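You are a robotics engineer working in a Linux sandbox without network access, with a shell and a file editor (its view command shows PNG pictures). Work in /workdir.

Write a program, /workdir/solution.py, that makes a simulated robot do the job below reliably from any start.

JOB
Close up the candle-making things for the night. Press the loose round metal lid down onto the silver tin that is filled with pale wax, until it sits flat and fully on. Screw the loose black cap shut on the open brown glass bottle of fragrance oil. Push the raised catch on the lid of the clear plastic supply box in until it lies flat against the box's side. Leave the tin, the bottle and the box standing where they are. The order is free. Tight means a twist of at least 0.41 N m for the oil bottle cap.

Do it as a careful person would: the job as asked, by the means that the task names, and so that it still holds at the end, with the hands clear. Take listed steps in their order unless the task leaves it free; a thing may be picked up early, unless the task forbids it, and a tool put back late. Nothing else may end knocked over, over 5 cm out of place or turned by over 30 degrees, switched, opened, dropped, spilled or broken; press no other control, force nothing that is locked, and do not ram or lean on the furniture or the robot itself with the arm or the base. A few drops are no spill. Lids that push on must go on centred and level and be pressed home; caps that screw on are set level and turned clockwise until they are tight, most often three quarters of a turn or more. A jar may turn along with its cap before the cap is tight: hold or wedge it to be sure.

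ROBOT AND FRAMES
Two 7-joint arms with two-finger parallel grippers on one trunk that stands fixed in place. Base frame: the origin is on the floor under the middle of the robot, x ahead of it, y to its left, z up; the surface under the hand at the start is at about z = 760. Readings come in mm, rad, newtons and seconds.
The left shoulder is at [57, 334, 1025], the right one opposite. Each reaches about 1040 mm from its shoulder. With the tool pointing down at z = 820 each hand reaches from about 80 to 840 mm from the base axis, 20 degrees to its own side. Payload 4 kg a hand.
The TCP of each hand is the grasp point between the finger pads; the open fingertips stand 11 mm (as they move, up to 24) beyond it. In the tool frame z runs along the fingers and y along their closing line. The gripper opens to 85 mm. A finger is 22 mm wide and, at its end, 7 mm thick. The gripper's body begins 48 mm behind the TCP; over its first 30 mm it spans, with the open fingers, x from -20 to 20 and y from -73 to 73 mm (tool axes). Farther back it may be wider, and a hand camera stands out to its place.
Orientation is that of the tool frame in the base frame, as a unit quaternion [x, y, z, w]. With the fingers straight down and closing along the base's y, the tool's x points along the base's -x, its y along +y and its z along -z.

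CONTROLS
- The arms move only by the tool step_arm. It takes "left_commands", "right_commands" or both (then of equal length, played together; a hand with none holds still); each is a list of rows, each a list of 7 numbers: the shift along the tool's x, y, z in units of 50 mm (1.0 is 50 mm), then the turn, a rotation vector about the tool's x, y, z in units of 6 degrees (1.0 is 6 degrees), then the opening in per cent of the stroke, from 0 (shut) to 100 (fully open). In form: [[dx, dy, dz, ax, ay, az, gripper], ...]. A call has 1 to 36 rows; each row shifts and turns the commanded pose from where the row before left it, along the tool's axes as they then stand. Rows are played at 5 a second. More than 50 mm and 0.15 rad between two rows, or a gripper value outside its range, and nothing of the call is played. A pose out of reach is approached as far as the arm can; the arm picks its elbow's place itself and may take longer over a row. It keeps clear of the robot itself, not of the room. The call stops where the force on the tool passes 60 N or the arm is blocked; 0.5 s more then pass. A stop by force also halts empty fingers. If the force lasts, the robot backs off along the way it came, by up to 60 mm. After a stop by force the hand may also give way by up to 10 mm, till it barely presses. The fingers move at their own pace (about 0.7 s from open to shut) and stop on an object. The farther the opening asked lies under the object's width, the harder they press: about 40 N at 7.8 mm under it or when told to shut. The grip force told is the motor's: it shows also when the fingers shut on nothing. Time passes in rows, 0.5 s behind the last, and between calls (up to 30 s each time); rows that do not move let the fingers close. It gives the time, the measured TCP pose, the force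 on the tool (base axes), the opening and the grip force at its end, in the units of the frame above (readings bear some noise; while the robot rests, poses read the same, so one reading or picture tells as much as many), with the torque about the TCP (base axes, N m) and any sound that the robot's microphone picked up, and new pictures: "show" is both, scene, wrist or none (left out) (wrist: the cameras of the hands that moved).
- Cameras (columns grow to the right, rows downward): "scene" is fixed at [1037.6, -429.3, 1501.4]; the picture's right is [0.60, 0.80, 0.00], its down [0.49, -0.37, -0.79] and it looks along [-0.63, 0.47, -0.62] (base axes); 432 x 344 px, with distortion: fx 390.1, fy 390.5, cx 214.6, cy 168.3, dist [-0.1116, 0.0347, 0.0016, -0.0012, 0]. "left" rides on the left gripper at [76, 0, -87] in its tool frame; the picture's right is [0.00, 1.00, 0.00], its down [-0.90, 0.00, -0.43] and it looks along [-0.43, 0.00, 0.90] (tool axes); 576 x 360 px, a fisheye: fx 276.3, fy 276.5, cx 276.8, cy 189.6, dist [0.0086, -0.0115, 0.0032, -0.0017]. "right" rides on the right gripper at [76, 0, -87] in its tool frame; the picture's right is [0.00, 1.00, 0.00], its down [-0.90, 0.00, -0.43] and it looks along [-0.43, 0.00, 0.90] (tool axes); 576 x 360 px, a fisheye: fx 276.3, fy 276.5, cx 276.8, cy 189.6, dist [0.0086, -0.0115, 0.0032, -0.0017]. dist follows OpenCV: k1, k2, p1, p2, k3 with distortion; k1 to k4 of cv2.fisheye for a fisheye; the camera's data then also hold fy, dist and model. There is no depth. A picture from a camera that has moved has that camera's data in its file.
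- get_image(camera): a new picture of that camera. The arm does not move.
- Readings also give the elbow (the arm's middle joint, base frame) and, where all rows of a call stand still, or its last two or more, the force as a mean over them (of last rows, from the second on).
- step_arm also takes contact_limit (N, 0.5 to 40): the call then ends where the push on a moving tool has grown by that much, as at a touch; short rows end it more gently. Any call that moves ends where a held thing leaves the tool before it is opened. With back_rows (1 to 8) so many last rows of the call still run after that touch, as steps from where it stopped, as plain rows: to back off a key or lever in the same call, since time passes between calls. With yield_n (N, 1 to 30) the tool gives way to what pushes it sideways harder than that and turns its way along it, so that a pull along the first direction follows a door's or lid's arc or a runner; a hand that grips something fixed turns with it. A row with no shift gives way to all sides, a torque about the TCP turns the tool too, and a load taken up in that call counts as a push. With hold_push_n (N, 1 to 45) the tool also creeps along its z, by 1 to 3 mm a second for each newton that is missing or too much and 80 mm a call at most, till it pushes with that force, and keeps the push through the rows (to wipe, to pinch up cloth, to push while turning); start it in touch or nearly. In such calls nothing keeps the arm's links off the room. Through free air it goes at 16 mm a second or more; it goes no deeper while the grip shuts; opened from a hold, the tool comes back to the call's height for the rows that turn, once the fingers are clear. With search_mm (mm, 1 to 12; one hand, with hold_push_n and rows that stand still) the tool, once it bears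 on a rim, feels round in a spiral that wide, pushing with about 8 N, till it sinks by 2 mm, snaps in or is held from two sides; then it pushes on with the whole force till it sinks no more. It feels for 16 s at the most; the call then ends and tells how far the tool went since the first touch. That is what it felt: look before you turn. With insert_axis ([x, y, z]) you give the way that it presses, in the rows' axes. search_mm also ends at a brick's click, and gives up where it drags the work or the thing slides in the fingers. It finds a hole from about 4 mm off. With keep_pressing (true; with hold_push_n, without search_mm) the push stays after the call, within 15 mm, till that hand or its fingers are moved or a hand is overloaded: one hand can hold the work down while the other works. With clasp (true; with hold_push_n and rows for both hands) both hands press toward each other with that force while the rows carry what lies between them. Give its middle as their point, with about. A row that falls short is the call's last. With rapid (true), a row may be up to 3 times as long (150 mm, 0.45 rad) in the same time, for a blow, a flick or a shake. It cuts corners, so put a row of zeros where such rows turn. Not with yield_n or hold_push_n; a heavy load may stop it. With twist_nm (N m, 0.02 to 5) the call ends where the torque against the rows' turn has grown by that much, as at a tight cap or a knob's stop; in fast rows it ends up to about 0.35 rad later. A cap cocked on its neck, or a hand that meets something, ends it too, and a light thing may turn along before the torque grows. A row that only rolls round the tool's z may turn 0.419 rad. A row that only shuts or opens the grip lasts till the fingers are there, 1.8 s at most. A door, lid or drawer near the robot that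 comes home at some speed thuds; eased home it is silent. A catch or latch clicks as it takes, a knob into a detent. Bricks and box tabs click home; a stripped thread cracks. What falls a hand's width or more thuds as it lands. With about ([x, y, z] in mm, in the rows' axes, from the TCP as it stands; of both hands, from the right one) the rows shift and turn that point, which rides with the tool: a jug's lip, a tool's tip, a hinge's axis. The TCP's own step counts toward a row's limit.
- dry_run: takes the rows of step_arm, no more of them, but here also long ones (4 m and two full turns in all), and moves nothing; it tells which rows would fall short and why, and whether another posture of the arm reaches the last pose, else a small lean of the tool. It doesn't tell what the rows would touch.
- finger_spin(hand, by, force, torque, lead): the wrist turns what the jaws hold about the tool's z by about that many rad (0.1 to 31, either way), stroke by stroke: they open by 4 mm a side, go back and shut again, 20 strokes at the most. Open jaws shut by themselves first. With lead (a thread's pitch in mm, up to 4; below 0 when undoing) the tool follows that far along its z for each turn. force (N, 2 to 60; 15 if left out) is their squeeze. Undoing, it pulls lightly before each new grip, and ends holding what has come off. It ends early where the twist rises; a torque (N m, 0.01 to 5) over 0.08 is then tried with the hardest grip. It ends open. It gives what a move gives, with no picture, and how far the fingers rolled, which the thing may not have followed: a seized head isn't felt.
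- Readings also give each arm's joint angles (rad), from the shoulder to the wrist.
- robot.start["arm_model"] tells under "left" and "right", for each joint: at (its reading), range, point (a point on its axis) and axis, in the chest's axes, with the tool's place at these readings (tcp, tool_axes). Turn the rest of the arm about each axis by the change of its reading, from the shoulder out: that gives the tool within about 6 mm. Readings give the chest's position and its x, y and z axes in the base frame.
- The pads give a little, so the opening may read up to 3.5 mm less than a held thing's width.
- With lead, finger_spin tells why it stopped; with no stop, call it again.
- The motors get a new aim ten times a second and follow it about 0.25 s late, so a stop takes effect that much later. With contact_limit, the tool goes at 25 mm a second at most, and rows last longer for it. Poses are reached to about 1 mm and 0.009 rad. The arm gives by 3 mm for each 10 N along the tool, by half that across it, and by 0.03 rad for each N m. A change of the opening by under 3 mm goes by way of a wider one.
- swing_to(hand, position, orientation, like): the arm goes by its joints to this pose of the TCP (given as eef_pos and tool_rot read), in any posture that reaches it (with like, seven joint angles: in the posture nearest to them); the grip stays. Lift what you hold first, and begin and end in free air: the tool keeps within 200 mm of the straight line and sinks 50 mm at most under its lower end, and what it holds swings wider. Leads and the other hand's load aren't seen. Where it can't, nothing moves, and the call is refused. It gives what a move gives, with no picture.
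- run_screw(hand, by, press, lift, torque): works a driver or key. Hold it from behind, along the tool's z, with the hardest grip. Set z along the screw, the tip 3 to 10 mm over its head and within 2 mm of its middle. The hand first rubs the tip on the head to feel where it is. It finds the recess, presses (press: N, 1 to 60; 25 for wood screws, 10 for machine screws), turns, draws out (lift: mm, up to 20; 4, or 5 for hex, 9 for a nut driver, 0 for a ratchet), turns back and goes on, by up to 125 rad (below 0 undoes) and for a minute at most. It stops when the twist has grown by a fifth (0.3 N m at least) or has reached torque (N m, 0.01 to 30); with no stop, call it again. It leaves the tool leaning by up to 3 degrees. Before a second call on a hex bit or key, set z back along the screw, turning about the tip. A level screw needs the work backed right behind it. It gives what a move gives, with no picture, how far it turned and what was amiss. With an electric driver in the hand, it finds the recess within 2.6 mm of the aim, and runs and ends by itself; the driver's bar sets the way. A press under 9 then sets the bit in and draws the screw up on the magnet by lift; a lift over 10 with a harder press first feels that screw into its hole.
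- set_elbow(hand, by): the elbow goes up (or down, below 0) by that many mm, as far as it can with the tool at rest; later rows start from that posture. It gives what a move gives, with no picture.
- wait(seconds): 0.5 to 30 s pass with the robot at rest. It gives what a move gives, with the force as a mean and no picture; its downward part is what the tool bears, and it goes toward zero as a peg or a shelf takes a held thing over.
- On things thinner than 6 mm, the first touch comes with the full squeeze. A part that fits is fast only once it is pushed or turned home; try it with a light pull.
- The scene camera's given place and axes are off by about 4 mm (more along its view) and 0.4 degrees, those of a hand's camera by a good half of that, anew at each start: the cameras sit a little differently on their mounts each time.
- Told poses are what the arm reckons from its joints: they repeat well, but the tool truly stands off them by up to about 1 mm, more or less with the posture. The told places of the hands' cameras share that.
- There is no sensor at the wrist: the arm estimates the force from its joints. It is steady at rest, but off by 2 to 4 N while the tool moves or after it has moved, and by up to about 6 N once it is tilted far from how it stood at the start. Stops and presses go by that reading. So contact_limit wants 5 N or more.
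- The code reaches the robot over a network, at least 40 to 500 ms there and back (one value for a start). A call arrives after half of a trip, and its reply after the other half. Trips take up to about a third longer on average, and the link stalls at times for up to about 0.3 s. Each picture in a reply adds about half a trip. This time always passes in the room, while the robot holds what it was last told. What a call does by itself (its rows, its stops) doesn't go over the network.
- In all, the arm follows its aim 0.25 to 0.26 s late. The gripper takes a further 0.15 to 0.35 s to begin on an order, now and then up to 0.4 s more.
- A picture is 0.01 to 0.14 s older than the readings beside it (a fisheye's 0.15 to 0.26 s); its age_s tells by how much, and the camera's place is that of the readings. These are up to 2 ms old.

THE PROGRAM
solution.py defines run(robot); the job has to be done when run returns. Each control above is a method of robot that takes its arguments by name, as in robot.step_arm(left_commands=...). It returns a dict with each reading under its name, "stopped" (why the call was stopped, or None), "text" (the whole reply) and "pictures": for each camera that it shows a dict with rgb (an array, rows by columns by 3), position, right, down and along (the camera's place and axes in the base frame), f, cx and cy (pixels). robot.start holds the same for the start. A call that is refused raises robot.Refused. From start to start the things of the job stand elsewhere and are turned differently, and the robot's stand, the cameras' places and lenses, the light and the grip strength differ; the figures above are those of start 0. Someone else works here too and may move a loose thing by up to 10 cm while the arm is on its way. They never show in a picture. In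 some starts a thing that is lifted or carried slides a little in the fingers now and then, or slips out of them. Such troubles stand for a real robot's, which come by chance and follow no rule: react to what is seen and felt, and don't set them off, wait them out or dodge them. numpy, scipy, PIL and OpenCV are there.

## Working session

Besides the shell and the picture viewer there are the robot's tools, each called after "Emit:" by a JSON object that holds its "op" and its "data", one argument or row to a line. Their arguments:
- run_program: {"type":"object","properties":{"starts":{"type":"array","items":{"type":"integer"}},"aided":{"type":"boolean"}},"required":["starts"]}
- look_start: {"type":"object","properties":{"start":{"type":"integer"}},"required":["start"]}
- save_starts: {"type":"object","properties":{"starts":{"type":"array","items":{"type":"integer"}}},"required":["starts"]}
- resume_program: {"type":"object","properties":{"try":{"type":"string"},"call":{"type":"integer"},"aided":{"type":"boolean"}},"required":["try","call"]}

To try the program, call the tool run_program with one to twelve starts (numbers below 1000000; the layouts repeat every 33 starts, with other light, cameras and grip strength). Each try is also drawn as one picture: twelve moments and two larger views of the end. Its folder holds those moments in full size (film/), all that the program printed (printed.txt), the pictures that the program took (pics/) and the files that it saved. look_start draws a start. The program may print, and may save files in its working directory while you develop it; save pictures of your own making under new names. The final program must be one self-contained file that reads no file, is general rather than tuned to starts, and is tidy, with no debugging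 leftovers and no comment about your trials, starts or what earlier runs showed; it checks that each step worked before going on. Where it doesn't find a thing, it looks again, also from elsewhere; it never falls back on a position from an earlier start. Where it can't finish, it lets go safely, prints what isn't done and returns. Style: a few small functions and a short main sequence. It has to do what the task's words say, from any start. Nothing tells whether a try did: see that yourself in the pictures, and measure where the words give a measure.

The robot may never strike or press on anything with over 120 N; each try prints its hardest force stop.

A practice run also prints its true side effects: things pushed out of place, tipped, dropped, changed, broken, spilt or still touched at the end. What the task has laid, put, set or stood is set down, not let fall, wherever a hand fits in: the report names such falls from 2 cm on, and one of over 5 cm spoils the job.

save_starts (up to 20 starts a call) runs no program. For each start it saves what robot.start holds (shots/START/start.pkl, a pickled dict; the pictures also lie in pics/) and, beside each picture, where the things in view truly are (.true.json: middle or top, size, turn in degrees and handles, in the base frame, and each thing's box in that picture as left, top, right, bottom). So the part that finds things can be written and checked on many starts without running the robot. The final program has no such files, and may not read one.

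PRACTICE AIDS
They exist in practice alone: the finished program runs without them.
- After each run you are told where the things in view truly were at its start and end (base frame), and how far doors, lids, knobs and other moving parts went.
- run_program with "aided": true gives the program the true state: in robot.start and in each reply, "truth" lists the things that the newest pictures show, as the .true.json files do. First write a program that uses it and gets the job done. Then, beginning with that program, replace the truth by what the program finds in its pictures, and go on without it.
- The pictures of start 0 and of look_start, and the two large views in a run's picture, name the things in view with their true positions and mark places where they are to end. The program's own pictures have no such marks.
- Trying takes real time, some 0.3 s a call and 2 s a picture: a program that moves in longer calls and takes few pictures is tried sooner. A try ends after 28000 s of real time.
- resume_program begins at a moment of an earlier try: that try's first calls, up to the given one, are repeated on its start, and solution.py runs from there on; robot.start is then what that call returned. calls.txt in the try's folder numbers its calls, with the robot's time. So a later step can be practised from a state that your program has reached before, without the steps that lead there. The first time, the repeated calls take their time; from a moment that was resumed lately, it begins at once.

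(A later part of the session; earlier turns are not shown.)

```bash
cd /workdir/dev; ls; cat build.sh; wc -l a_head.py b_motion.py c_vision.py d_tasks.py z_debug.py; cat a_head.py b_motion.py
```

```text
a_head.py
b_motion.py
build.sh
c_truth.py
c_vision.py
cal.pkl
d_tasks.py
data.py
e1.py
e10.py
e2.py
e3.py
e4.py
e5.py
e6.py
e7.py
e8.py
e9.py
fl.sh
geo.py
h1.py
k1.py
lib.py
ll.sh
mont.py
mont2.py
p2.py
p3.py
pk.py
plan_test.py
scene0.png
scene1.png
scene2.png
sets.py
show.py
sm.sh
t.py
t2.py
t3.py
tw.py
v.png
v1.py
v2.png
v2.py
v3.py
vt.py
wr.png
x1.py
x10.py
x11.py
x12.py
x13.py
x14.py
x15.py
x16.py
x2.py
x3.py
x4.py
x5.py
x6.py
x7.py
x8.py
x9.py
x_common.py
z_debug.py
#!/bin/bash
# usage: build.sh truth | debug | final
cd /workdir/dev
case $1 in
 truth) cat a_head.py b_motion.py c_truth.py d_tasks.py z_debug.py > ../solution.py;;
 debug) cat a_head.py b_motion.py c_vision.py d_tasks.py z_debug.py > ../solution.py;;
 final) cat a_head.py b_motion.py c_vision.py d_tasks.py | grep -v '#D$' > ../solution.py;;
esac
python3 -m py_compile ../solution.py && wc -l ../solution.py
   60 a_head.py
  265 b_motion.py
  262 c_vision.py
  596 d_tasks.py
   59 z_debug.py
 1242 total
"""Close up the candle-making things: lid on the tin, cap on the bottle, catch in."""
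from collections import namedtuple
from functools import lru_cache
from itertools import product

import cv2
import numpy as np
from scipy import ndimage, signal, spatial
from scipy.spatial.transform import Rotation

# Lengths are in mm, angles in degrees, forces in N and twists in N m.
# A thing's place is (x, y, heading); that of the box is at the hinge of its catch.
# Rings are the (radius, height) of the circles that can form a round thing's outline.
Round = namedtuple("Round", "name radius height rings")
LID = Round("tin lid", 35.5, 12.0, ((34.0, 1.0), (33.5, 9.0)))
TIN = Round("tin", 32.0, 44.0, ((32.0, 1.0), (32.0, 44.0)))
CAP = Round("bottle cap", 15.0, 12.0, ((14.5, 0.5), (14.3, 11.5)))
BOTTLE = Round("oil bottle", 20.0, 80.0, ((19.6, 1.0), (19.6, 52.0), (12.0, 80.0)))
BOX = namedtuple("Box", "name length depth height")("supply box", 200.0, 130.0, 75.0)
HINGE_HEIGHT = 52.0

# Edges as (start, end, normal toward the paler side), mirrored in y. Those of the box are
# measured from the hinge, x into the box; those of the open fingers' pads in the tool frame.
BOX_EDGES = [((-3, 20, 0), (-3, 34, 0), (1, 0, 0)), ((-2, 35, 0), (1, 35, 0), (0, -1, 0)),
             ((1.5, 38, 0), (1.5, 80, 0), (1, 0, 0)), ((5, 0, 0), (5, 80, 0), (-1, 0, 0)),
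             ((-16, 18.5, 0), (-5, 18.5, 0), (0, -1, 0)), ((-17.5, 0, 0), (-17.5, 17, 0), (1, 0, 0))]
PAD_EDGES = [((-10.4, 42.5, -24), (-10.4, 42.5, 7), (-1, 0, 0)),
             ((11.6, 42.5, -24), (11.6, 42.5, 7), (1, 0, 0)),
             ((-7, 42.5, 10.5), (8, 42.5, 10.5), (0, 0, 1.5)),
             ((11.6, 43.5, -27), (11.6, 49.5, -27), (0, 0, 1))]

CELL = 1.5                   # of the map on which things are looked for
MAP = np.moveaxis(np.mgrid[430:1000:CELL, -480:560:CELL, 0:1][..., 0], 0, -1)
SHOULDER = np.array([57.0, 334.0, 1025.0])
IN_REACH = np.hypot(MAP[..., 0] - SHOULDER[0], np.abs(MAP[..., 1]) - SHOULDER[1]) < 890
BOX_HEADINGS = np.arange(-40.0, 41.0, 5.0)
LEAST_EVIDENCE = {TIN: 0.33, BOX: 0.35, BOTTLE: 0.5, LID: 0.45, CAP: 0.66}
LEAST_FIT = {TIN: 0.27, BOX: 0.6, BOTTLE: 0.5, LID: 0.31, CAP: 0.5}

TABLE = 760.0
SAFE = TABLE + 100.0         # fingertips and what they carry travel at this height
UP = np.array([0.0, 0.0, 1.0])
OPEN = 85.0
MOST_SLIDE = 7.0             # a cover that has slid farther down in the fingers is gripped anew
SQUEEZE = {LID: 0.0, CAP: 26.0}    # the opening asked for to carry it: hard, and gently
FLIP = {LID: 112, CAP: 90}   # how far the hand tips a cover that is to be turned over
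FLIP_LEAN = 60
CAMERA = np.array([76.0, 0.0, -87.0])    # this and the next two are in the tool frame
WRIST = np.array([0.0, 0.0, -309.5])
HAND_BLOCKS = [np.s_[-57:-36:10, -18:19:9, -114:-77:9], np.s_[37:98:10, -18:19:9, -110:-77:8],
               np.s_[37:77:13, -46:47:11.5, -158:-135:11]]
PARKED = (480.0, 320.0)
LOOKOUTS = [[(510.0, 60.0), (640.0, 140.0), PARKED],
            [(430.0, 140.0), (590.0, 30.0), (620.0, 320.0), PARKED]]
UPRIGHT_POSTURE = [0.1, 0.6, -0.4, 1.3, 0.4, 0.8, -0.4]
LEVEL_POSTURE = [0.0, 1.2, -0.5, 1.8, 0.3, -1.2, 0.3]


class Trouble(Exception):
    """A step did not work out; it may be tried again."""
# ---------------------------------------------------------------- geometry

def level(heading):
    angle = np.radians(heading)
    return np.stack([np.cos(angle), np.sin(angle), 0.0 * angle], axis=-1)


def heading_of(vector):
    return np.degrees(np.arctan2(vector[1], vector[0]))


def at(xy, z):
    return np.array([xy[0], xy[1], z], float)


def attitude(heading, lean):
    """Fingers down but leaning toward the heading, closing level, the camera on top."""
    return Rotation.from_euler("ZYX", [heading, -lean, 180.0], degrees=True)


def between(start, end, step, angle):
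    """Poses from one to another, at most a step and an angle apart."""
    shift, turn = end[0] - start[0], (start[1].inv() * end[1]).as_rotvec(degrees=True)
    count = 1 + int(max(np.linalg.norm(shift) / step, np.linalg.norm(turn) / angle))
    return [(start[0] + part * shift, start[1] * Rotation.from_rotvec(part * turn, degrees=True))
            for part in np.arange(1, count + 1) / count]


def finger_length(opening):
    """How far the fingertips stand beyond the TCP."""
    return np.interp(opening, [0, 30, 50, 70, 85], [23.5, 23.2, 20.8, 16.0, 10.5])


def tip_pose(point, rot, corner):
    """The pose that puts the front (+1) or lower (-1) corner of the shut fingers on a point."""
    return point - rot.apply([11.0 * corner, 0.0, finger_length(0)]), rot


def grasp_pose(foot, width, heading, lean):
    """The pose that grips a low disc, the fingers' lower corners just over its foot."""
    rot = attitude(heading, lean)
    ahead, above = np.clip(lean / 5.5, 4.0, 6.5), 1.5 + 11.0 * np.sin(np.radians(lean))
    return foot + ahead * level(heading) + above * UP - rot.apply([0, 0, finger_length(width)]), rot


@lru_cache(None)
def hand_shape(opening):
    """Points on the outside of the fingers, the hand, its cameras and the wrist."""
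    tip, half, knuckles = finger_length(opening), opening / 2, 63.0 + 0.12 * opening
    z, half_x, half_y = np.transpose([
        (-350, 45, 45), (-145, 38, 38), (-98, 38, 42), (-78, 22, knuckles), (-48, 20, knuckles),
        (tip - 40, 14, min(73, half + 33)), (tip - 12, 11, half + 8), (tip, 11, half + 7)])
    ring = level(np.arange(0.0, 360.0, 10.0))
    ring = np.sign(ring) * np.abs(ring) ** 0.6
    sections = [ring * [np.interp(height, z, half_x), np.interp(height, z, half_y), 0] + height * UP
                for height in np.arange(tip, -350, -8)]
    return np.vstack(sections + [np.mgrid[block].reshape(3, -1).T for block in HAND_BLOCKS])


def hand_points(pose, opening):
    return pose[0] + pose[1].apply(hand_shape(opening))


def solid_points(thing, place):
    """Points that fill a thing that stands on the table."""
    if thing == BOX:
        deep, wide, z = np.mgrid[-18:BOX.depth:8, -BOX.length / 2:BOX.length / 2 + 1:8,
                                 BOX.height:0:-8].reshape(3, -1, 1)
        keep = ((deep >= -4) | (np.abs(wide) < 22))[:, 0]
        points = deep * level(place[2]) + wide * level(place[2] + 90) + z * UP
        return at(place, TABLE) + points[keep]
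    r = thing.radius + 3.0
    points = np.mgrid[-r:r:5, -r:r:5, thing.height + 5:0:-8].reshape(3, -1).T
    return at(place, TABLE) + points[np.hypot(*points.T[:2]) <= r]


def obstacles(places, but=(), also=()):
    clouds = [solid_points(thing, place) for thing, place in places.items() if thing not in but]
    return spatial.cKDTree(np.vstack([np.zeros((1, 3)), *clouds, *also]))


def crowding(pose, opening, around):
    """0 for a hand that is well clear of what is around it, and without bound where it touches."""
    gap = around.query(hand_points(pose, opening), distance_upper_bound=30)[0].min()
    return max(0, 22 - gap) ** 2 / 10 if gap > 4 else np.inf


def pose_cost(arm, pose, opening, around):
    """Small for a pose well within reach, clear of things and facing away from the shoulder."""
    pos, rot = pose
    reach = np.linalg.norm(pos + rot.apply(WRIST) - arm.shoulder)
    if not 330 < reach < 712:
        return np.inf
    askew = rot.apply([0, 1, 0]) @ level(arm.bearing(pos))
    return crowding(pose, opening, around) + max(0, reach - 670) / 10 + 4 * askew ** 2


def best_heading(arm, xy, poses_for, opening, around):
    """The cost and the heading at which the arm takes the poses most easily."""
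    costs = [(max(pose_cost(arm, pose, opening, around) for pose in poses_for(heading)), heading)
             for heading in arm.bearing(xy) + np.arange(-80, 81, 8)]
    return min(costs)


def cheapest(options, thing):
    """Of the tuples (cost, ...), what follows the lowest cost."""
    cost, *choice = min(options, key=lambda option: option[0], default=[np.inf])
    if cost == np.inf:
        raise Trouble(f"no clear way to reach the {thing.name}")
    return choice


# ---------------------------------------------------------------- arms

class Arm:
    """One arm. Every move starts from the measured pose."""

    def __init__(self, robot, side):
        self.robot, self.side, self.reply = robot, side, robot.start
        self.outward = 1 if side == "left" else -1
        self.shoulder = SHOULDER * [1, self.outward, 1]
        self.asked_opening = OPEN
        self.lies_level = False
        self.load = None            # the cover that it carries
        self.origins = {}           # for each cover, the pose at which it last took it off the table
        self.camera_errors = []
        self.partner = None

    def read(self, name):
        return np.array(self.reply[f"{self.side}_{name}"], float)

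    @property
    def pos(self):
        return self.read("eef_pos")

    @property
    def rot(self):
        return Rotation.from_quat(self.read("tool_rot"))

    @property
    def holds(self):
        """Whether something keeps the fingers from shutting as far as they were asked to."""
        return self.read("opening") > self.asked_opening + 2

    def bearing(self, xy):
        return heading_of(at(xy, 0.0) - self.shoulder)

    def rows(self, poses):
        rows, pos, rot = [], self.pos, self.rot
        for next_pos, next_rot in poses:
            shift = rot.inv().apply(next_pos - pos) / 50
            turn = (rot.inv() * next_rot).as_rotvec(degrees=True) / 6
            rows.append([*shift.tolist(), *turn.tolist(), 100 * self.asked_opening / OPEN])
            pos, rot = next_pos, next_rot
        return {f"{self.side}_commands": rows}

    def follow(self, poses, **options):
        """Play one row for each pose; tell whether the call was stopped."""
        for first in range(0, len(poses), 36):
            self.reply = self.robot.step_arm(**self.rows(poses[first:first + 36]), **options)
            if self.reply["stopped"]:
                return True
        return False

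    def reaches(self, poses):
        return "fall short" not in self.robot.dry_run(**self.rows(poses))["text"]

    def line(self, pos, rot, step):
        return between((self.pos, self.rot), (pos, rot), step, 7.0)

    def move(self, pos, rot=None, step=30.0, within=2.0):
        """Go through free air to a pose, and correct what is left over."""
        rot = self.rot if rot is None else rot
        for _ in range(4):
            poses = self.line(pos, rot, step)
            if self.follow(poses + poses[-1:]):
                raise Trouble(f"the {self.side} hand was stopped: {self.reply['stopped']}")
            miss = np.linalg.norm(self.pos - pos)
            askew = np.degrees((self.rot.inv() * rot).magnitude())
            if miss < within and askew < 1:
                return
        if miss > 3 or askew > 2:
            raise Trouble(f"the {self.side} hand fell {miss:.0f} mm short")

    def shift(self, vector, step=10.0):
        """Shift the commanded pose; against something, the arm's give turns this into a push."""
        self.follow(self.line(self.pos + vector, self.rot, step))

    def feel(self, vector, force, step=4.0):
        """Shift until the push has grown by the force; tell whether it did."""
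        return self.follow(self.line(self.pos + vector, self.rot, step), contact_limit=force)

    def glide(self, poses, force):
        """Pass slowly through the poses, unless the push grows by the force."""
        legs = zip([(self.pos, self.rot), *poses], poses)
        path = [pose for start, end in legs for pose in between(start, end, 2.0, 2.0)]
        self.follow(path + path[-1:], contact_limit=force)

    def grip(self, opening):
        if opening != self.asked_opening:
            self.asked_opening = opening
            self.follow([(self.pos, self.rot)] * 2)
        return float(self.read("opening"))

    def rise(self):
        """Go straight up until the fingertips are over everything."""
        lowest = hand_points((self.pos, self.rot), self.asked_opening)[:, 2].min()
        if lowest < SAFE - 3:
            self.move(self.pos + (SAFE - lowest) * UP, step=20.0, within=5.0)

    def go_over(self, pose, height=SAFE):
        """Travel over everything to a pose, or to straight above it if it lies lower."""
        self.rise()
        lowest = hand_points(pose, self.asked_opening)[:, 2].min()
        self.move(pose[0] + max(0.0, height - lowest) * UP, pose[1])

    def swing(self, pose, posture):
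        self.reply = self.robot.swing_to(hand=self.side, position=pose[0].tolist(),
                                         orientation=pose[1].as_quat().tolist(), like=posture)
        self.lies_level = posture is LEVEL_POSTURE

    def lookout(self, x, y):
        return np.array([x, y * self.outward, 1030.0]), attitude(0, 32)

    def let_go(self):
        """Open the fingers a little, draw clear and open them fully."""
        if self.read("opening") > 10:
            self.grip(min(OPEN, max(self.asked_opening, self.read("opening") + 20)))
        self.load = None
        if self.lies_level:
            self.move(self.pos - self.rot.apply([0, 0, 40.0]), step=10.0, within=5.0)
        self.rise()
        self.grip(OPEN)

    def lay_down(self):
        """Put what is carried back where it lay on the table."""
        if self.load and self.holds:
            self.go_over(self.origins[self.load])
            self.feel(self.origins[self.load][0] - self.pos, 7.0)
            self.let_go()

    def park(self):
        """Let go and draw back high up to the arm's own side."""
        pose = self.lookout(*PARKED)
        if np.linalg.norm(self.pos - pose[0]) < 6 and self.asked_opening == OPEN:
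            return
        self.let_go()
        self.move(at(self.pos, max(self.pos[2], 1000.0 if self.lies_level else 950.0)), within=5.0)
        if not self.lies_level:
            self.move(*pose, step=45.0, within=5.0)
        self.swing(pose, UPRIGHT_POSTURE)

    def look(self):
        """A picture from the hand, with the camera's place put right by the sight of the fingers."""
        picture = dict(self.robot.get_image(camera=self.side)["pictures"][self.side])
        if self.asked_opening == OPEN:
            self.camera_errors.append(camera_error(picture, self.pos, self.rot))
        error = self.rot.apply(np.median(self.camera_errors, axis=0))
        return {**picture, "position": picture["position"] + error}

    def look_down(self, place, heading, lean, short=0.0):
        """A picture from travelling height, straight above a place or so far short of it."""
        rot = attitude(heading, lean)
        self.go_over((at(place, TABLE) - short * level(heading) - rot.apply(CAMERA), rot))
        return self.look()
```

```bash
cd /workdir/dev; cat d_tasks.py; cat plan_test.py
```

```text
# ---------------------------------------------------------------- setting a cover on its vessel

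def need(places, thing):
    if thing not in places:
        raise Trouble(f"the {thing.name} was not found")
    return places[thing]


def jaw_for(cover):
    return min(OPEN, 2 * cover.radius + 20)


def grasp_plan(arm, cover, thing, places, lean):
    """The cost and heading for holding the cover where it lies, or on and just short of its vessel."""
    turn, tilt = (15, 12) if cover == LID else (0, 0)

    def poses(heading):
        foot = at(places[thing], TABLE)
        grasps = [(foot, heading + turn, lean), (foot, heading - turn, lean)]
        if thing != cover:
            rim = foot + thing.height * UP
            grasps = [(rim + 10 * UP - 25 * level(heading), heading, lean),
                      (rim - 8 * UP, heading + turn, lean - tilt),
                      (rim - 8 * UP, heading - turn, lean + tilt)]
        return [grasp_pose(foot, 2 * cover.radius, *angles) for foot, *angles in grasps]

    return best_heading(arm, places[thing], poses, jaw_for(cover), obstacles(places, but=(cover, thing)))


def choose_carrier(arms, cover, vessel, places):
    options = [(max(grasp_plan(arm, cover, thing, places, lean)[0] for thing in (cover, vessel))
                + lean / 5, arm, lean) for arm in arms for lean in (20, 26, 32, 38)]
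    return cheapest(options, cover)


def home_in(arm, cover, thing, places, lean):
    """Look at the cover or its vessel from close above; seek it anew if it has been moved."""
    short = 0.0 if thing == cover else cover.radius - 3 + 3 * (lean - 20)
    for _ in range(4):
        before = need(places, thing)
        heading, = cheapest([grasp_plan(arm, cover, thing, places, lean)], thing)
        TAG[0] = 'inspect ' + NAMES[thing] + (' held' if thing != cover else '')  #D
        picture = arm.look_down(before, heading, lean, short)
        foot = fit_round(picture, thing, at(before, TABLE), (14, 14, 0))
        if foot is None:
            del places[thing]
            places.update(survey(arm, thing))
            continue
        places[thing] = at(foot, 0.0)
        if np.linalg.norm(places[thing] - before) < 8:
            return heading, picture
    raise Trouble(f"the {thing.name} is not where it seemed to be")


def stands_at(arm, vessel, place, heading, within=6.0):
    """Look, from just short of it, whether the tin or the bottle is still at its place."""
    TAG[0] = 'near ' + NAMES[vessel]  #D
    foot, arc = at(place, TABLE), heading + np.arange(-75, 76)
    seen = fit_round(arm.look(), vessel, foot, (within + 3, within + 3, 0), arc)
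    return seen is not None and np.linalg.norm(seen - foot) < within


def descend(arm, pose, thing):
    """Come down with care to just above a pose."""
    if arm.feel(pose[0] + 3 * UP - arm.pos, 8.0, 5.0):
        raise Trouble(f"the fingers met something on the way down to the {thing.name}")


def facing(arm, thing, foot, heading, lean):
    """The nearest heading at which the pads lie flat on two of the lid's or the tin's twelve facets."""
    turns, widths = np.array([-10, 0, 10]), []
    for turn in turns:
        arm.move(*grasp_pose(foot, 2 * thing.radius, heading + turn, lean), within=1.0)
        widths.append(arm.grip(2 * thing.radius - 6))
        arm.grip(jaw_for(thing))
        if widths[-1] < 2 * thing.radius - 4:
            raise Trouble(f"the fingers missed the {thing.name}")
    found = heading + np.angle(-np.dot(widths, np.exp(12j * np.radians(turns))), deg=True) / 12
    y0 = TRUTH[NAMES[thing]]['yaw'] if TRUTH else 0  #D
    LOG(f'facing {thing.name} {widths} {heading:.0f} -> {found:.1f}', arm)  #D
    if TRUTH: dlog('   facing: was', ((y0 - found) % 30 - 15).round(1), 'is', ((TRUTH[NAMES[thing]]['yaw'] - found) % 30 - 15).round(1))  #D
    return found


def tin_facing(arm, places, lean):
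    for _ in range(3):
        heading, _ = home_in(arm, LID, TIN, places, lean)
        foot = at(places[TIN], TABLE + TIN.height - 22)
        pos, rot = grasp_pose(foot, 2 * TIN.radius, heading, lean)
        arm.go_over((pos, rot))
        descend(arm, (pos + 22 * UP, rot), TIN)
        if stands_at(arm, TIN, foot, heading):
            descend(arm, (pos, rot), TIN)
            return facing(arm, TIN, foot, heading, lean)
    raise Trouble("the tin is not where it seemed to be")


def pick_up(arm, cover, places, lean, heading=None):
    """Grip the cover where it lies; with no heading given, as it suits the arm and the lid's facets."""
    chosen = heading is not None
    if not chosen:
        heading, _ = home_in(arm, cover, cover, places, lean)
    foot = at(places[cover], TABLE)
    pose = grasp_pose(foot, 2 * cover.radius, heading, lean)
    arm.grip(jaw_for(cover))
    arm.go_over(pose)
    descend(arm, pose, cover)
    if cover == LID and not chosen:
        pose = grasp_pose(foot, 2 * LID.radius, facing(arm, LID, foot, heading, lean), lean)
    arm.move(*pose, within=1.0)
    if abs(arm.grip(SQUEEZE[cover]) - 2 * cover.radius) > 3.5 or not arm.holds:
        raise Trouble(f"the fingers missed the {cover.name}")
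    LOG(f'gripped {arm.read("opening")}', arm, None, True)  #D
    arm.load, arm.origins[cover] = cover, (arm.pos, arm.rot)


def check_held(arm, cover, slid=0.0):
    if not (arm.holds and abs(arm.read("opening") - 2 * cover.radius) < 4 and -5 < slid < MOST_SLIDE):
        dlog('slid', slid)  #D
        raise Trouble(f"the {cover.name} has slipped in the fingers")


class Aim(namedtuple("Aim", "rim grip slid heading lean")):
    """A vessel's rim, the held cover's foot (tool frame), how far it has slid, the hand's attitude."""

    def pose(self, ahead, above, tilt=0.0, aside=0.0):
        """The pose that holds the cover's foot so far from the middle of the rim."""
        rot = attitude(self.heading, self.lean + tilt)
        foot = self.rim + turned(np.array([[ahead, aside, above]]), self.heading)[0]
        return foot - rot.apply(self.grip), rot

    def height(self, arm):
        """How far the cover's foot is above the rim."""
        return (arm.pos + arm.rot.apply(self.grip) - self.rim)[2]


def line_up(arm, cover, vessel, places, lean, facet=None):
    """See the held cover and its vessel in one picture, and bring it to just short of the rim."""
    for _ in range(3):
        heading, picture = home_in(arm, cover, vessel, places, lean)
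        check_held(arm, cover)
        expected = arm.pos - grasp_pose(np.zeros(3), 2 * cover.radius, heading, lean)[0]
        foot = held_foot(picture, cover, expected, heading)
        if facet is not None:
            heading += (facet - heading + 15) % 30 - 15
        aim = Aim(at(places[vessel], TABLE + vessel.height), arm.rot.inv().apply(foot - arm.pos),
                  (expected - foot)[2], heading, lean)
        check_held(arm, cover, aim.slid)
        arm.go_over(aim.pose(-25, 16))
        arm.move(*aim.pose(-25, 16), step=15.0)
        if stands_at(arm, vessel, aim.rim, heading):
            return aim
    raise Trouble(f"the {vessel.name} is not where it seemed to be")


def lower_cap(arm, aim):
    """Bring the cap down level on the bottle's neck; tell whether it sinks over it."""
    arm.move(*aim.pose(0, 12), step=15.0, within=1.0)
    touched = arm.feel(-30 * UP, 7.0, 1.5)
    LOG(f'sunk {-aim.height(arm):.1f} {touched}', arm)  #D
    return touched and -14 < aim.height(arm) < -3


def tin_comes_along(arm, aim):
    """Lift the lid a little and look; if it holds the tin, set both down again."""
    for ahead in (0, -25):
        arm.move(*aim.pose(ahead, 16), step=5.0)
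    if stands_at(arm, TIN, aim.rim, aim.heading, 14.0):
        return False
    arm.move(*aim.pose(0, 16), step=5.0)
    LOG('tin came along', arm)  #D
    return arm.feel(-30 * UP, 10.0, 2.0)


def hook_lid(arm, aim, side):
    """Hook the tilted lid's edge over the tin's rim, draw the tin into it and fold the lid down.

    Tell whether it sinks over the rim.
    """
    arm.move(*aim.pose(0, 14, aside=12), step=15.0, within=1.0)
    arm.feel(-22 * UP, 7.0, 1.5)
    check_held(arm, LID, aim.slid + aim.height(arm))
    rim = aim.height(arm)  #D
    aim = aim._replace(rim=aim.rim + aim.height(arm) * UP)
    hook = [(-9, 3, 0), (-9, 3, 12), (3, 3, 12), (4, -2, 2)]
    arm.glide([aim.pose(0, 3, aside=12)]
              + [aim.pose(side * ahead, above, side * tilt) for ahead, above, tilt in hook], 15.0)
    aim = aim._replace(rim=aim.rim + 4 * side * level(aim.heading))
    for tilt, force in ((2, 5.0), (-6, 10.0)):
        arm.glide([aim.pose(0, aim.height(arm), tilt * side)], 15.0)
        arm.feel(-(7 + aim.height(arm)) * UP, force, 1.0)
        LOG(f'hook {side} tilt {tilt} rim {rim:.1f} slid {aim.slid:.1f} sunk {-aim.height(arm):.1f}', arm)  #D
        if aim.height(arm) < -5.5:
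            return True
        if aim.height(arm) > -1.5:
            break
    return tin_comes_along(arm, aim)


def push_over(looker, places, way=180.0):
    """If the cap stands on its edge, topple it with the shut fingertips, best toward that heading."""
    TAG[0] = 'standing'  #D
    picture = looker.look_down(need(places, CAP), looker.bearing(places[CAP]), 20)
    place = cap_on_edge(picture, places[CAP])
    if place is None or fit_round(picture, CAP, at(places[CAP], TABLE), (14, 14, 0)) is not None:
        return
    around, options = obstacles(places, but=(CAP,)), []
    for arm, turn, sense in product((looker, looker.partner), (0, -90), (0, 180)):
        push, bearing = level(place[2] + sense), arm.bearing(place)
        rot = attitude(bearing + (place[2] - bearing) % 90 + turn, 18)
        pose = tip_pose(at(place, TABLE + 19) - 24 * push, rot, 0)
        options.append((pose_cost(arm, pose, 0.0, around) - 30 * push @ level(way), arm, pose, push))
    arm, pose, push = cheapest(options, CAP)
    arm.partner.park()
    arm.grip(0.0)
    arm.go_over(pose)
    descend(arm, pose, CAP)
    arm.feel(40 * push, 8.0, 3.0)
    LOG('pushed over', arm)  #D
    arm.park()
    places[CAP] = at(place, 0.0) + 18 * push


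def flip_poses(cover, place, heading, way):
    """The poses that take the lying cover, roll it that way round and set it down on its edge."""
    middle = at(place, TABLE + cover.height / 2)
    pos, rot = grasp_pose(at(place, TABLE), 2 * cover.radius, heading, FLIP_LEAN)
    roll = Rotation.from_rotvec(np.pi * attitude(heading, FLIP[cover] / 2).apply(UP))
    return [(pos, rot), (pos, rot * Rotation.from_euler("z", 90 * way, degrees=True)),
            (middle + roll.apply(pos - middle) + (cover.radius - 6) * UP, roll * rot)]


def choose_flip(arms, cover, places):
    around, options = obstacles(places, but=(cover,)), []
    for arm, turn, way in product(arms, range(-80, 81, 8), (1, -1)):
        heading = arm.bearing(places[cover]) + turn
        poses = flip_poses(cover, places[cover], heading, way)
        options.append((max(pose_cost(arm, pose, jaw_for(cover), around) for pose in poses[::2]),
                        arm, heading, poses))
    for cost, arm, heading, poses in sorted(options, key=lambda option: option[0]):
        if cost < np.inf and arm.reaches([(pos + z * UP, rot) for pos, rot in poses for z in (100, 0, 100)]):
            return arm, heading, poses
    raise Trouble(f"no clear way to turn the {cover.name} over")


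def turn_over(carrier, cover, places, lean):
    """Turn the lying cover over. The lid topples from its edge by itself; the cap is pushed."""
    home_in(carrier, cover, cover, places, lean)
    carrier.park()
    arm, heading, (_, halfway, give) = choose_flip((carrier, carrier.partner), cover, places)
    dlog('turn over', cover.name, arm.side, heading)  #D
    pick_up(arm, cover, places, FLIP_LEAN, heading)
    try:
        arm.go_over(halfway)
        arm.go_over(give)
        arm.feel(give[0] - 4 * UP - arm.pos, 7.0, 3.0)
        LOG(f'given {arm.read("joint angles")} {arm.pos - give[0]}', arm)  #D
        arm.let_go()
    finally:
        arm.go_over(halfway)
    arm.park()
    if cover == CAP:
        push_over(arm, places, heading + 180)


def put_lid_on(arms, places):
    """Put the lid on the tin, facet on facet. One that does not sink is turned over."""
    arm, lean = choose_carrier(arms, LID, TIN, places)
    dlog('tin lid by', arm.side, lean)  #D
    for side in (1, -1):
        facet = tin_facing(arm, places, lean)
        pick_up(arm, LID, places, lean)
        if hook_lid(arm, line_up(arm, LID, TIN, places, lean, facet), side):
            return arm.let_go()
        arm.lay_down()
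    turn_over(arm, LID, places, lean)
    raise Trouble("the lid seemed to be upside down and has been turned over")


def put_cap_on(arms, places):
    """Put the cap on the bottle's neck. One that does not sink is turned over."""
    arm, lean = choose_carrier(arms, CAP, BOTTLE, places)
    dlog('bottle cap by', arm.side, lean)  #D
    push_over(arm, places)
    pick_up(arm, CAP, places, lean)
    for _ in range(2):
        if lower_cap(arm, line_up(arm, CAP, BOTTLE, places, lean)):
            return arm.let_go()
    arm.lay_down()
    turn_over(arm, CAP, places, lean)
    raise Trouble("the cap seemed to be upside down and has been turned over")


# ---------------------------------------------------------------- the tin

def choose_presser(arms, places):
    top, around, options = at(places[TIN], TABLE + TIN.height), obstacles(places, but=(TIN,)), []
    for arm in arms:
        for lean in (8, 14, 20, 26, 32):
            cost, heading = best_heading(arm, top, lambda h: [tip_pose(top, attitude(h, lean), -1)],
                                         0.0, around)
            options.append((cost + lean / 4, arm, heading, lean))
    return cheapest(options, TIN)


def take_lid_off(arms, places, foot, downhill):
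    """Grip a tilted lid across its slope, so that the tin stays free, and take it back to the table."""
    around, options = obstacles(places, but=(TIN,)), []
    for arm, turn, lean in product(arms, np.r_[-30:31:10, 150:211:10], (20, 32)):
        pose = grasp_pose(foot, 2 * LID.radius, downhill + turn, lean)
        if LID in arm.origins:
            options.append((pose_cost(arm, pose, OPEN, around) + 30 * abs(level(turn)[1]), arm, pose))
    arm, pose = cheapest(options, LID)
    arm.partner.park()
    arm.let_go()
    arm.go_over(pose)
    descend(arm, pose, LID)
    arm.move(*pose)
    arm.grip(2 * TIN.radius + 1)
    LOG(f'take off {downhill:.0f} {heading_of(pose[1].apply(UP)):.0f} w {arm.read("opening")}', arm)  #D
    arm.load = LID
    arm.lay_down()
    raise Trouble("the lid lay tilted at the tin")


def free_leaning_lid(arm, places, heading):
    TAG[0] = 'leaning'  #D
    picture = arm.look_down(places[TIN], heading, 20)
    foot = fit_round(picture, TIN, at(places[TIN], TABLE), (10, 10, 0))
    side = leaning_side(picture, places[TIN] if foot is None else foot)
    if side is not None:
        take_lid_off((arm, arm.partner), places, at(places[TIN], TABLE + 27) + 37 * level(side), side)


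def feel_heights(arm, pose, spots, force):
    """Push down at these offsets from a pose; give how far above it each push is met."""
    heights = []
    for spot in spots:
        arm.shift((pose[0][2] + 22 - arm.pos[2]) * UP)
        arm.move(pose[0] + spot + 22 * UP, pose[1])
        arm.feel(-48 * UP, force, 3.0)
        heights.append(arm.pos[2] - pose[0][2])
    LOG(f'heights {force} {np.round(heights, 1)}', arm, None, force != 15)  #D
    return np.array(heights)


def press_lid(arm, places, foot, heading, lean):
    """Press the lid home in one go, then all round. One that stands too high is taken off."""
    pos, rot = tip_pose(at(foot, TABLE + TIN.height + 3), attitude(heading, lean), -1)
    sides = level(heading + np.array([180, 90, 270, 0]))
    arm.grip(0.0)
    arm.go_over((pos, rot))
    arm.move(pos + 22 * UP, rot)
    arm.feel(pos + 4 * UP - arm.pos, 7.0, 2.0)
    dlog('precheck', round(arm.pos[2] - pos[2], 1))  #D
    if arm.pos[2] < pos[2] + 5.5:
        arm.feel(-45 * UP, 28.0, 3.0)
        dlog('pressed', round(arm.pos[2] - pos[2], 1), arm.reply.get('heard'))  #D
    if arm.pos[2] < pos[2] - 5:
        raise Trouble("the lid is not on the tin")
    spread, force = (19, 15.0) if arm.pos[2] < pos[2] + 4 else (15, 7.0)
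    heights = feel_heights(arm, (pos, rot), spread * sides, force)
    if heights.max() > 6:
        take_lid_off((arm, arm.partner), places, at(foot, TABLE + TIN.height - 2),
                     heading_of(-heights @ sides))
    if np.abs(heights).max() > 3 or np.ptp(heights) > 1.5:
        raise Trouble("the lid does not sit flat and fully on")


def close_tin(arms):
    places = survey(arms[0], LID)
    need(places, TIN)
    loose = LID in places
    if loose:
        put_lid_on(arms, places)
        del places[LID]
    arm, heading, lean = choose_presser(arms, places)
    arm.partner.park()
    if not loose:
        free_leaning_lid(arm, places, heading)
    TAG[0] = 'inspect tin lid on'  #D
    picture = arm.look_down(places[TIN], heading, 20)
    foot = fit_round(picture, LID, at(places[TIN], TABLE + TIN.height - 8), (16, 16, 0))
    if foot is None:
        raise Trouble("the lid is not on the tin")
    press_lid(arm, places, foot, heading, lean)


# ---------------------------------------------------------------- the bottle

def hold_pose(place, heading, back=0.0):
    """The nearly level hand whose fingertips take the bottle just under its shoulder."""
    rot = attitude(heading, 80)
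    return at(place, TABLE + 45) - rot.apply([0, 0, 13.0 + back]), rot


def turn_pose(place, heading, lean):
    return grasp_pose(at(place, TABLE + BOTTLE.height - 10), 2 * CAP.radius, heading, lean)


@lru_cache(None)
def clash(apart, lean):
    """How crowded the turning hand is by the holding one, with their headings so far apart."""
    holder = spatial.cKDTree(hand_points(hold_pose((0, 0), 0.0), 2 * BOTTLE.radius))
    return crowding(turn_pose((0, 0), apart, lean), 44.0, holder) if 15 <= apart <= 180 else np.inf


def choose_holder(arms, places):
    """The holding arm and its heading; the other's first heading, lean and turn for each stroke."""
    place, around, options = places[BOTTLE], obstacles(places, but=(BOTTLE,)), []
    for holder in arms:
        holds, turns = (5 * round(arm.bearing(place) / 5) + np.arange(-75, 76, 5)
                        for arm in (holder, holder.partner))
        hold_costs = [max(pose_cost(holder, hold_pose(place, heading, back), 62.0, around)
                          for back in (0, 40)) for heading in holds]
        hold_costs += np.maximum(0, np.abs(holds) - 50) / 2    # keep out from behind the bottle
        for lean in (8, 16, 24, 32, 40):
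            turn_costs = [pose_cost(holder.partner, turn_pose(place, heading, lean), 44.0, around)
                          for heading in turns]
            for (hold, hold_cost), sweep in product(zip(holds, hold_costs), (45, 30, 20)):
                costs = np.add(turn_costs, [clash(apart, lean) for apart in holder.outward * (turns - hold)])
                strokes = np.lib.stride_tricks.sliding_window_view(costs, 1 + sweep // 5).max(axis=1)
                options.append((hold_cost + strokes.min() + lean / 5 + 300 / sweep, holder, hold,
                                turns[strokes.argmin()] + sweep, lean, sweep))
    dlog('holder cost', round(min(o[0] for o in options), 1))  #D
    return cheapest(options, BOTTLE)


def hold_bottle(holder, place, heading):
    pos, rot = hold_pose(place, heading, 40)
    holder.grip(62.0)
    holder.swing((at(pos - 60 * level(heading), 1000.0), rot), LEVEL_POSTURE)
    holder.go_over((pos, rot))
    TAG[0] = 'inspect fragrance oil bottle side'  #D
    if not bottle_ahead(holder.look(), place, heading):
        raise Trouble("the bottle has been moved")
    if (holder.feel(pos - holder.pos, 10.0, 5.0)
            or holder.feel(hold_pose(place, heading)[0] - holder.pos, 10.0, 5.0)):
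        raise Trouble("the holding hand met something")
    holder.move(*hold_pose(place, heading), within=1.0)
    if abs(holder.grip(0.0) - 2 * BOTTLE.radius) > 4:
        raise Trouble("the fingers missed the bottle")


def turn_about(arm, place, angle):
    """Turn the hand about the upright axis through a place; give the twist that both hands feel."""
    axis, count = at(place, 0.0), int(np.ceil(abs(angle) / 5.0))
    turns = [Rotation.from_euler("z", angle * k / count, degrees=True) for k in range(1, count + 1)]
    if arm.follow([(axis + turn.apply(arm.pos - axis), turn * arm.rot) for turn in turns]):
        raise Trouble(f"the turning hand was stopped: {arm.reply['stopped']}")
    return (arm.read("torque")[2] - arm.reply[f"{arm.partner.side}_torque"][2]) / 2


def stroke(turner, place, left, readings):
    """Turn the gripped cap on, slowly once it resists; tell whether it has become tight.

    The twist is taken against the earlier readings, which begin with six of the empty hand.
    """
    twists = [0.0]
    while left > 0:
        step = min(left, 5 if max(twists[-2:]) > 0.18 else 10)
        left -= step
        readings.append(turn_about(turner, place, -step))
        twists = np.array(readings) - np.median(readings[:max(6, len(readings) - 10)])
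        if twists[-3:].mean() > 0.58 or twists[-8:].mean() > 0.5:
            return True
    return False


def screw_tight(turner, place, heading, lean, sweep):
    pose = turn_pose(place, heading, lean)
    turner.grip(44.0)
    turner.go_over(pose, SAFE + 80)
    if turner.feel(pose[0] - turner.pos, 8.0, 4.0):
        raise Trouble("the fingers met something on the way down to the cap")
    readings = [turn_about(turner, place, -sweep / 6) for _ in range(6)]
    dlog('idle', np.round(readings, 2))  #D
    for _ in range(720 // sweep):
        turn_about(turner, place, sweep)
        turner.move(*pose, within=1.0)
        if abs(turner.grip(0.0) - 2 * CAP.radius) > 3:
            raise Trouble("the fingers missed the cap")
        n, w, f = len(readings), turner.read('opening'), turner.read('grasp_force')  #D
        turner.shift(-6 * UP)
        tight = stroke(turner, place, sweep, readings)
        LOG(f'stroke w {w} f {f} z {turner.pos[2]-pose[0][2]:.1f} F {turner.read("ft_force").round()} {np.round(readings[n:]-np.median(readings[:max(6, len(readings) - 10)]),2).tolist()}', turner, None, quiet=not tight)  #D
        turner.shift(6 * UP)
        turner.grip(44.0)
        if tight:
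            return
    raise Trouble("the cap did not get tight")


def close_bottle(arms):
    places = survey(arms[0], CAP)
    need(places, BOTTLE)
    if CAP in places:
        put_cap_on(arms, places)
        del places[CAP]
    holder, hold_heading, turn_heading, lean, sweep = choose_holder(arms, places)
    dlog('hold by', holder.side, hold_heading, turn_heading, lean, sweep)  #D
    turner = holder.partner
    holder.park()
    TAG[0] = 'inspect fragrance oil bottle on'  #D
    picture = turner.look_down(places[BOTTLE], turner.bearing(places[BOTTLE]), max(20, lean))
    place = fit_round(picture, BOTTLE, at(places[BOTTLE], TABLE), (10, 10, 0))
    if place is None:
        raise Trouble("the bottle is not where it seemed to be")
    turner.park()
    hold_bottle(holder, place, hold_heading)
    screw_tight(turner, place, turn_heading, lean, sweep)


# ---------------------------------------------------------------- the box

def steadying_pose(holder, places, push):
    """Where the shut fingers bear on the box's lid, clear of the hand that pushes."""
    spot = at(places[BOX], TABLE + BOX.height) + turned(np.array([[75, 60 * holder.outward, 0]]), places[BOX][2])[0]
    pusher = [hand_points((push[0] + rise * UP, push[1]), 0.0) for rise in (0, 30, 60)]
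    around, options = obstacles(places, but=(BOX,), also=pusher), []
    for lean in (20, 30, 40, 50, 58):
        cost, heading = best_heading(holder, spot, lambda h: [tip_pose(spot, attitude(h, lean), -1)],
                                     0.0, around)
        options.append((cost + lean / 10, heading, lean))
    dlog('box held', holder.side, np.round(min(options), 1))  #D
    return tip_pose(spot, attitude(*cheapest(options, BOX)), -1)


def push_catch(pusher, places):
    """With the box held down by the other hand, fold the tab down and push it in."""
    holder, heading = pusher.partner, places[BOX][2]
    hinge, inward = at(places[BOX], TABLE + HINGE_HEIGHT), level(heading)
    push = tip_pose(hinge - 12 * inward - 11 * UP, attitude(heading, 12), +1)
    press = steadying_pose(holder, places, push)
    for arm, pose in ((pusher, push), (holder, press)):
        arm.grip(0.0)
        arm.go_over(pose)
    if not holder.feel(press[0] - 12 * UP - holder.pos, 7.0, 3.0):
        raise Trouble("there is no box under the steadying hand")
    LOG(f'box top {holder.pos[2]-press[0][2]:.1f}', holder, None, True)  #D
    holder.shift(-14 * UP, 4.0)
    pusher.feel(push[0] - pusher.pos, 10.0)
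    LOG('down', pusher, push[0], True)  #D
    pusher.feel(14 * inward, 8.0, 2.0)
    LOG('pushed', pusher, push[0], True)  #D
    pusher.shift(-15 * inward)
    holder.park()
    pusher.let_go()


def close_box(arms):
    places = survey(arms[0])
    need(places, BOX)
    pusher = min(arms, key=lambda arm: np.linalg.norm((places[BOX] - arm.shoulder)[:2]))
    for pushes in range(3):
        TAG[0] = 'inspect supply box catch' + (' after' if pushes else '')  #D
        picture = pusher.look_down(places[BOX], places[BOX][2], 20)
        places[BOX] = fit_box(picture, places[BOX])
        if pushes and not catch_stands_out(picture, places[BOX]):
            return
        push_catch(pusher, places)
    raise Trouble("the catch does not lie flat")


# ---------------------------------------------------------------- main sequence

def clear_hands(arms):
    """Lay down what is carried, let go of all else and draw back, the upper hand first."""
    for arm in sorted(arms, key=lambda arm: arm.lies_level):
        for step in (arm.lay_down, arm.park, arm.park):
            try:
                step()
            except (Trouble, arm.robot.Refused) as trouble:
                print(f"Trouble with clearing the {arm.side} hand: {trouble}")


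def run(robot):
    arms = [Arm(robot, "left"), Arm(robot, "right")]
    for arm, partner in zip(arms, arms[::-1]):
        arm.partner = partner
        arm.swing(arm.lookout(*PARKED), UPRIGHT_POSTURE)
    jobs = {"pressing the lid on the tin": close_tin,
            "screwing the cap on the bottle": close_bottle,
            "pushing in the box's catch": close_box}
    for _ in range(10):
        for name, job in list(jobs.items()):
            try:
                job(arms)
                del jobs[name]
            except (Trouble, robot.Refused) as trouble:
                print(f"Trouble with {name}: {trouble}")
            clear_hands(arms)
    for name in jobs:
        print(f"Not done: {name}")
import sys
exec(open('/workdir/solution.py').read())
import json,pickle,time
def layout(s):
    T={}
    for c in ['scene','left','right']:
        for t in json.load(open(f'/workdir/shots/{s}/pics/000_{c}.true.json'))['things']: T[t['name']]=t
    pv=np.array(T['supply box catch']['pivot'][:2])
    return {TIN:at(T['lavender tin candle']['centre'],0),BOTTLE:at(T['fragrance oil bottle']['centre'],0),LID:at(pv+[-26,420],0),CAP:at(pv+[-26,250],0),BOX:np.r_[pv,0.]}
class Rb: start={}
arms=[Arm(Rb,'left'),Arm(Rb,'right')]; arms[0].partner=arms[1]; arms[1].partner=arms[0]
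def plan(P):
    P=dict(P); o=''
    for c,v in((LID,TIN),(CAP,BOTTLE)):
        a,l=choose_carrier(arms,c,v,P); o+=f' | {a.side[0]} {l} '+' '.join(f'{x[0]:.0f}/{x[1]-a.bearing(P[t_]):.0f}' for t_ in (c,v) for x in [grasp_plan(a,c,t_,P,l)]); del P[c]
    a,h,l=choose_presser(arms,P); o+=f' | press {a.side[0]} {l}'
    h,hd,th,l,sw=choose_holder(arms,P); o+=f' | hold {h.side[0]} {hd}({hd-h.bearing(P[BOTTLE]):.0f}) c{pose_cost(h,hold_pose(P[BOTTLE],hd),62.,obstacles(P,but=(BOTTLE,))):.0f} top {th-sw}..{th}({th-sw/2-h.partner.bearing(P[BOTTLE]):.0f}) lean {l} {_LOG[-1][12:]}'
    return o
if __name__=='__main__':
    H=spatial.cKDTree(hand_points(hold_pose((0,0),0.),40.))
    for lean in (0,8,16,24,32,40): print(lean,[round(H.query(hand_points(turn_pose((0,0),h,lean),44.))[0].min()) for h in range(0,131,5)])
    for s in range(33):
        t=time.time(); print(s,plan(layout(s)),f'{time.time()-t:.1f}s')
```

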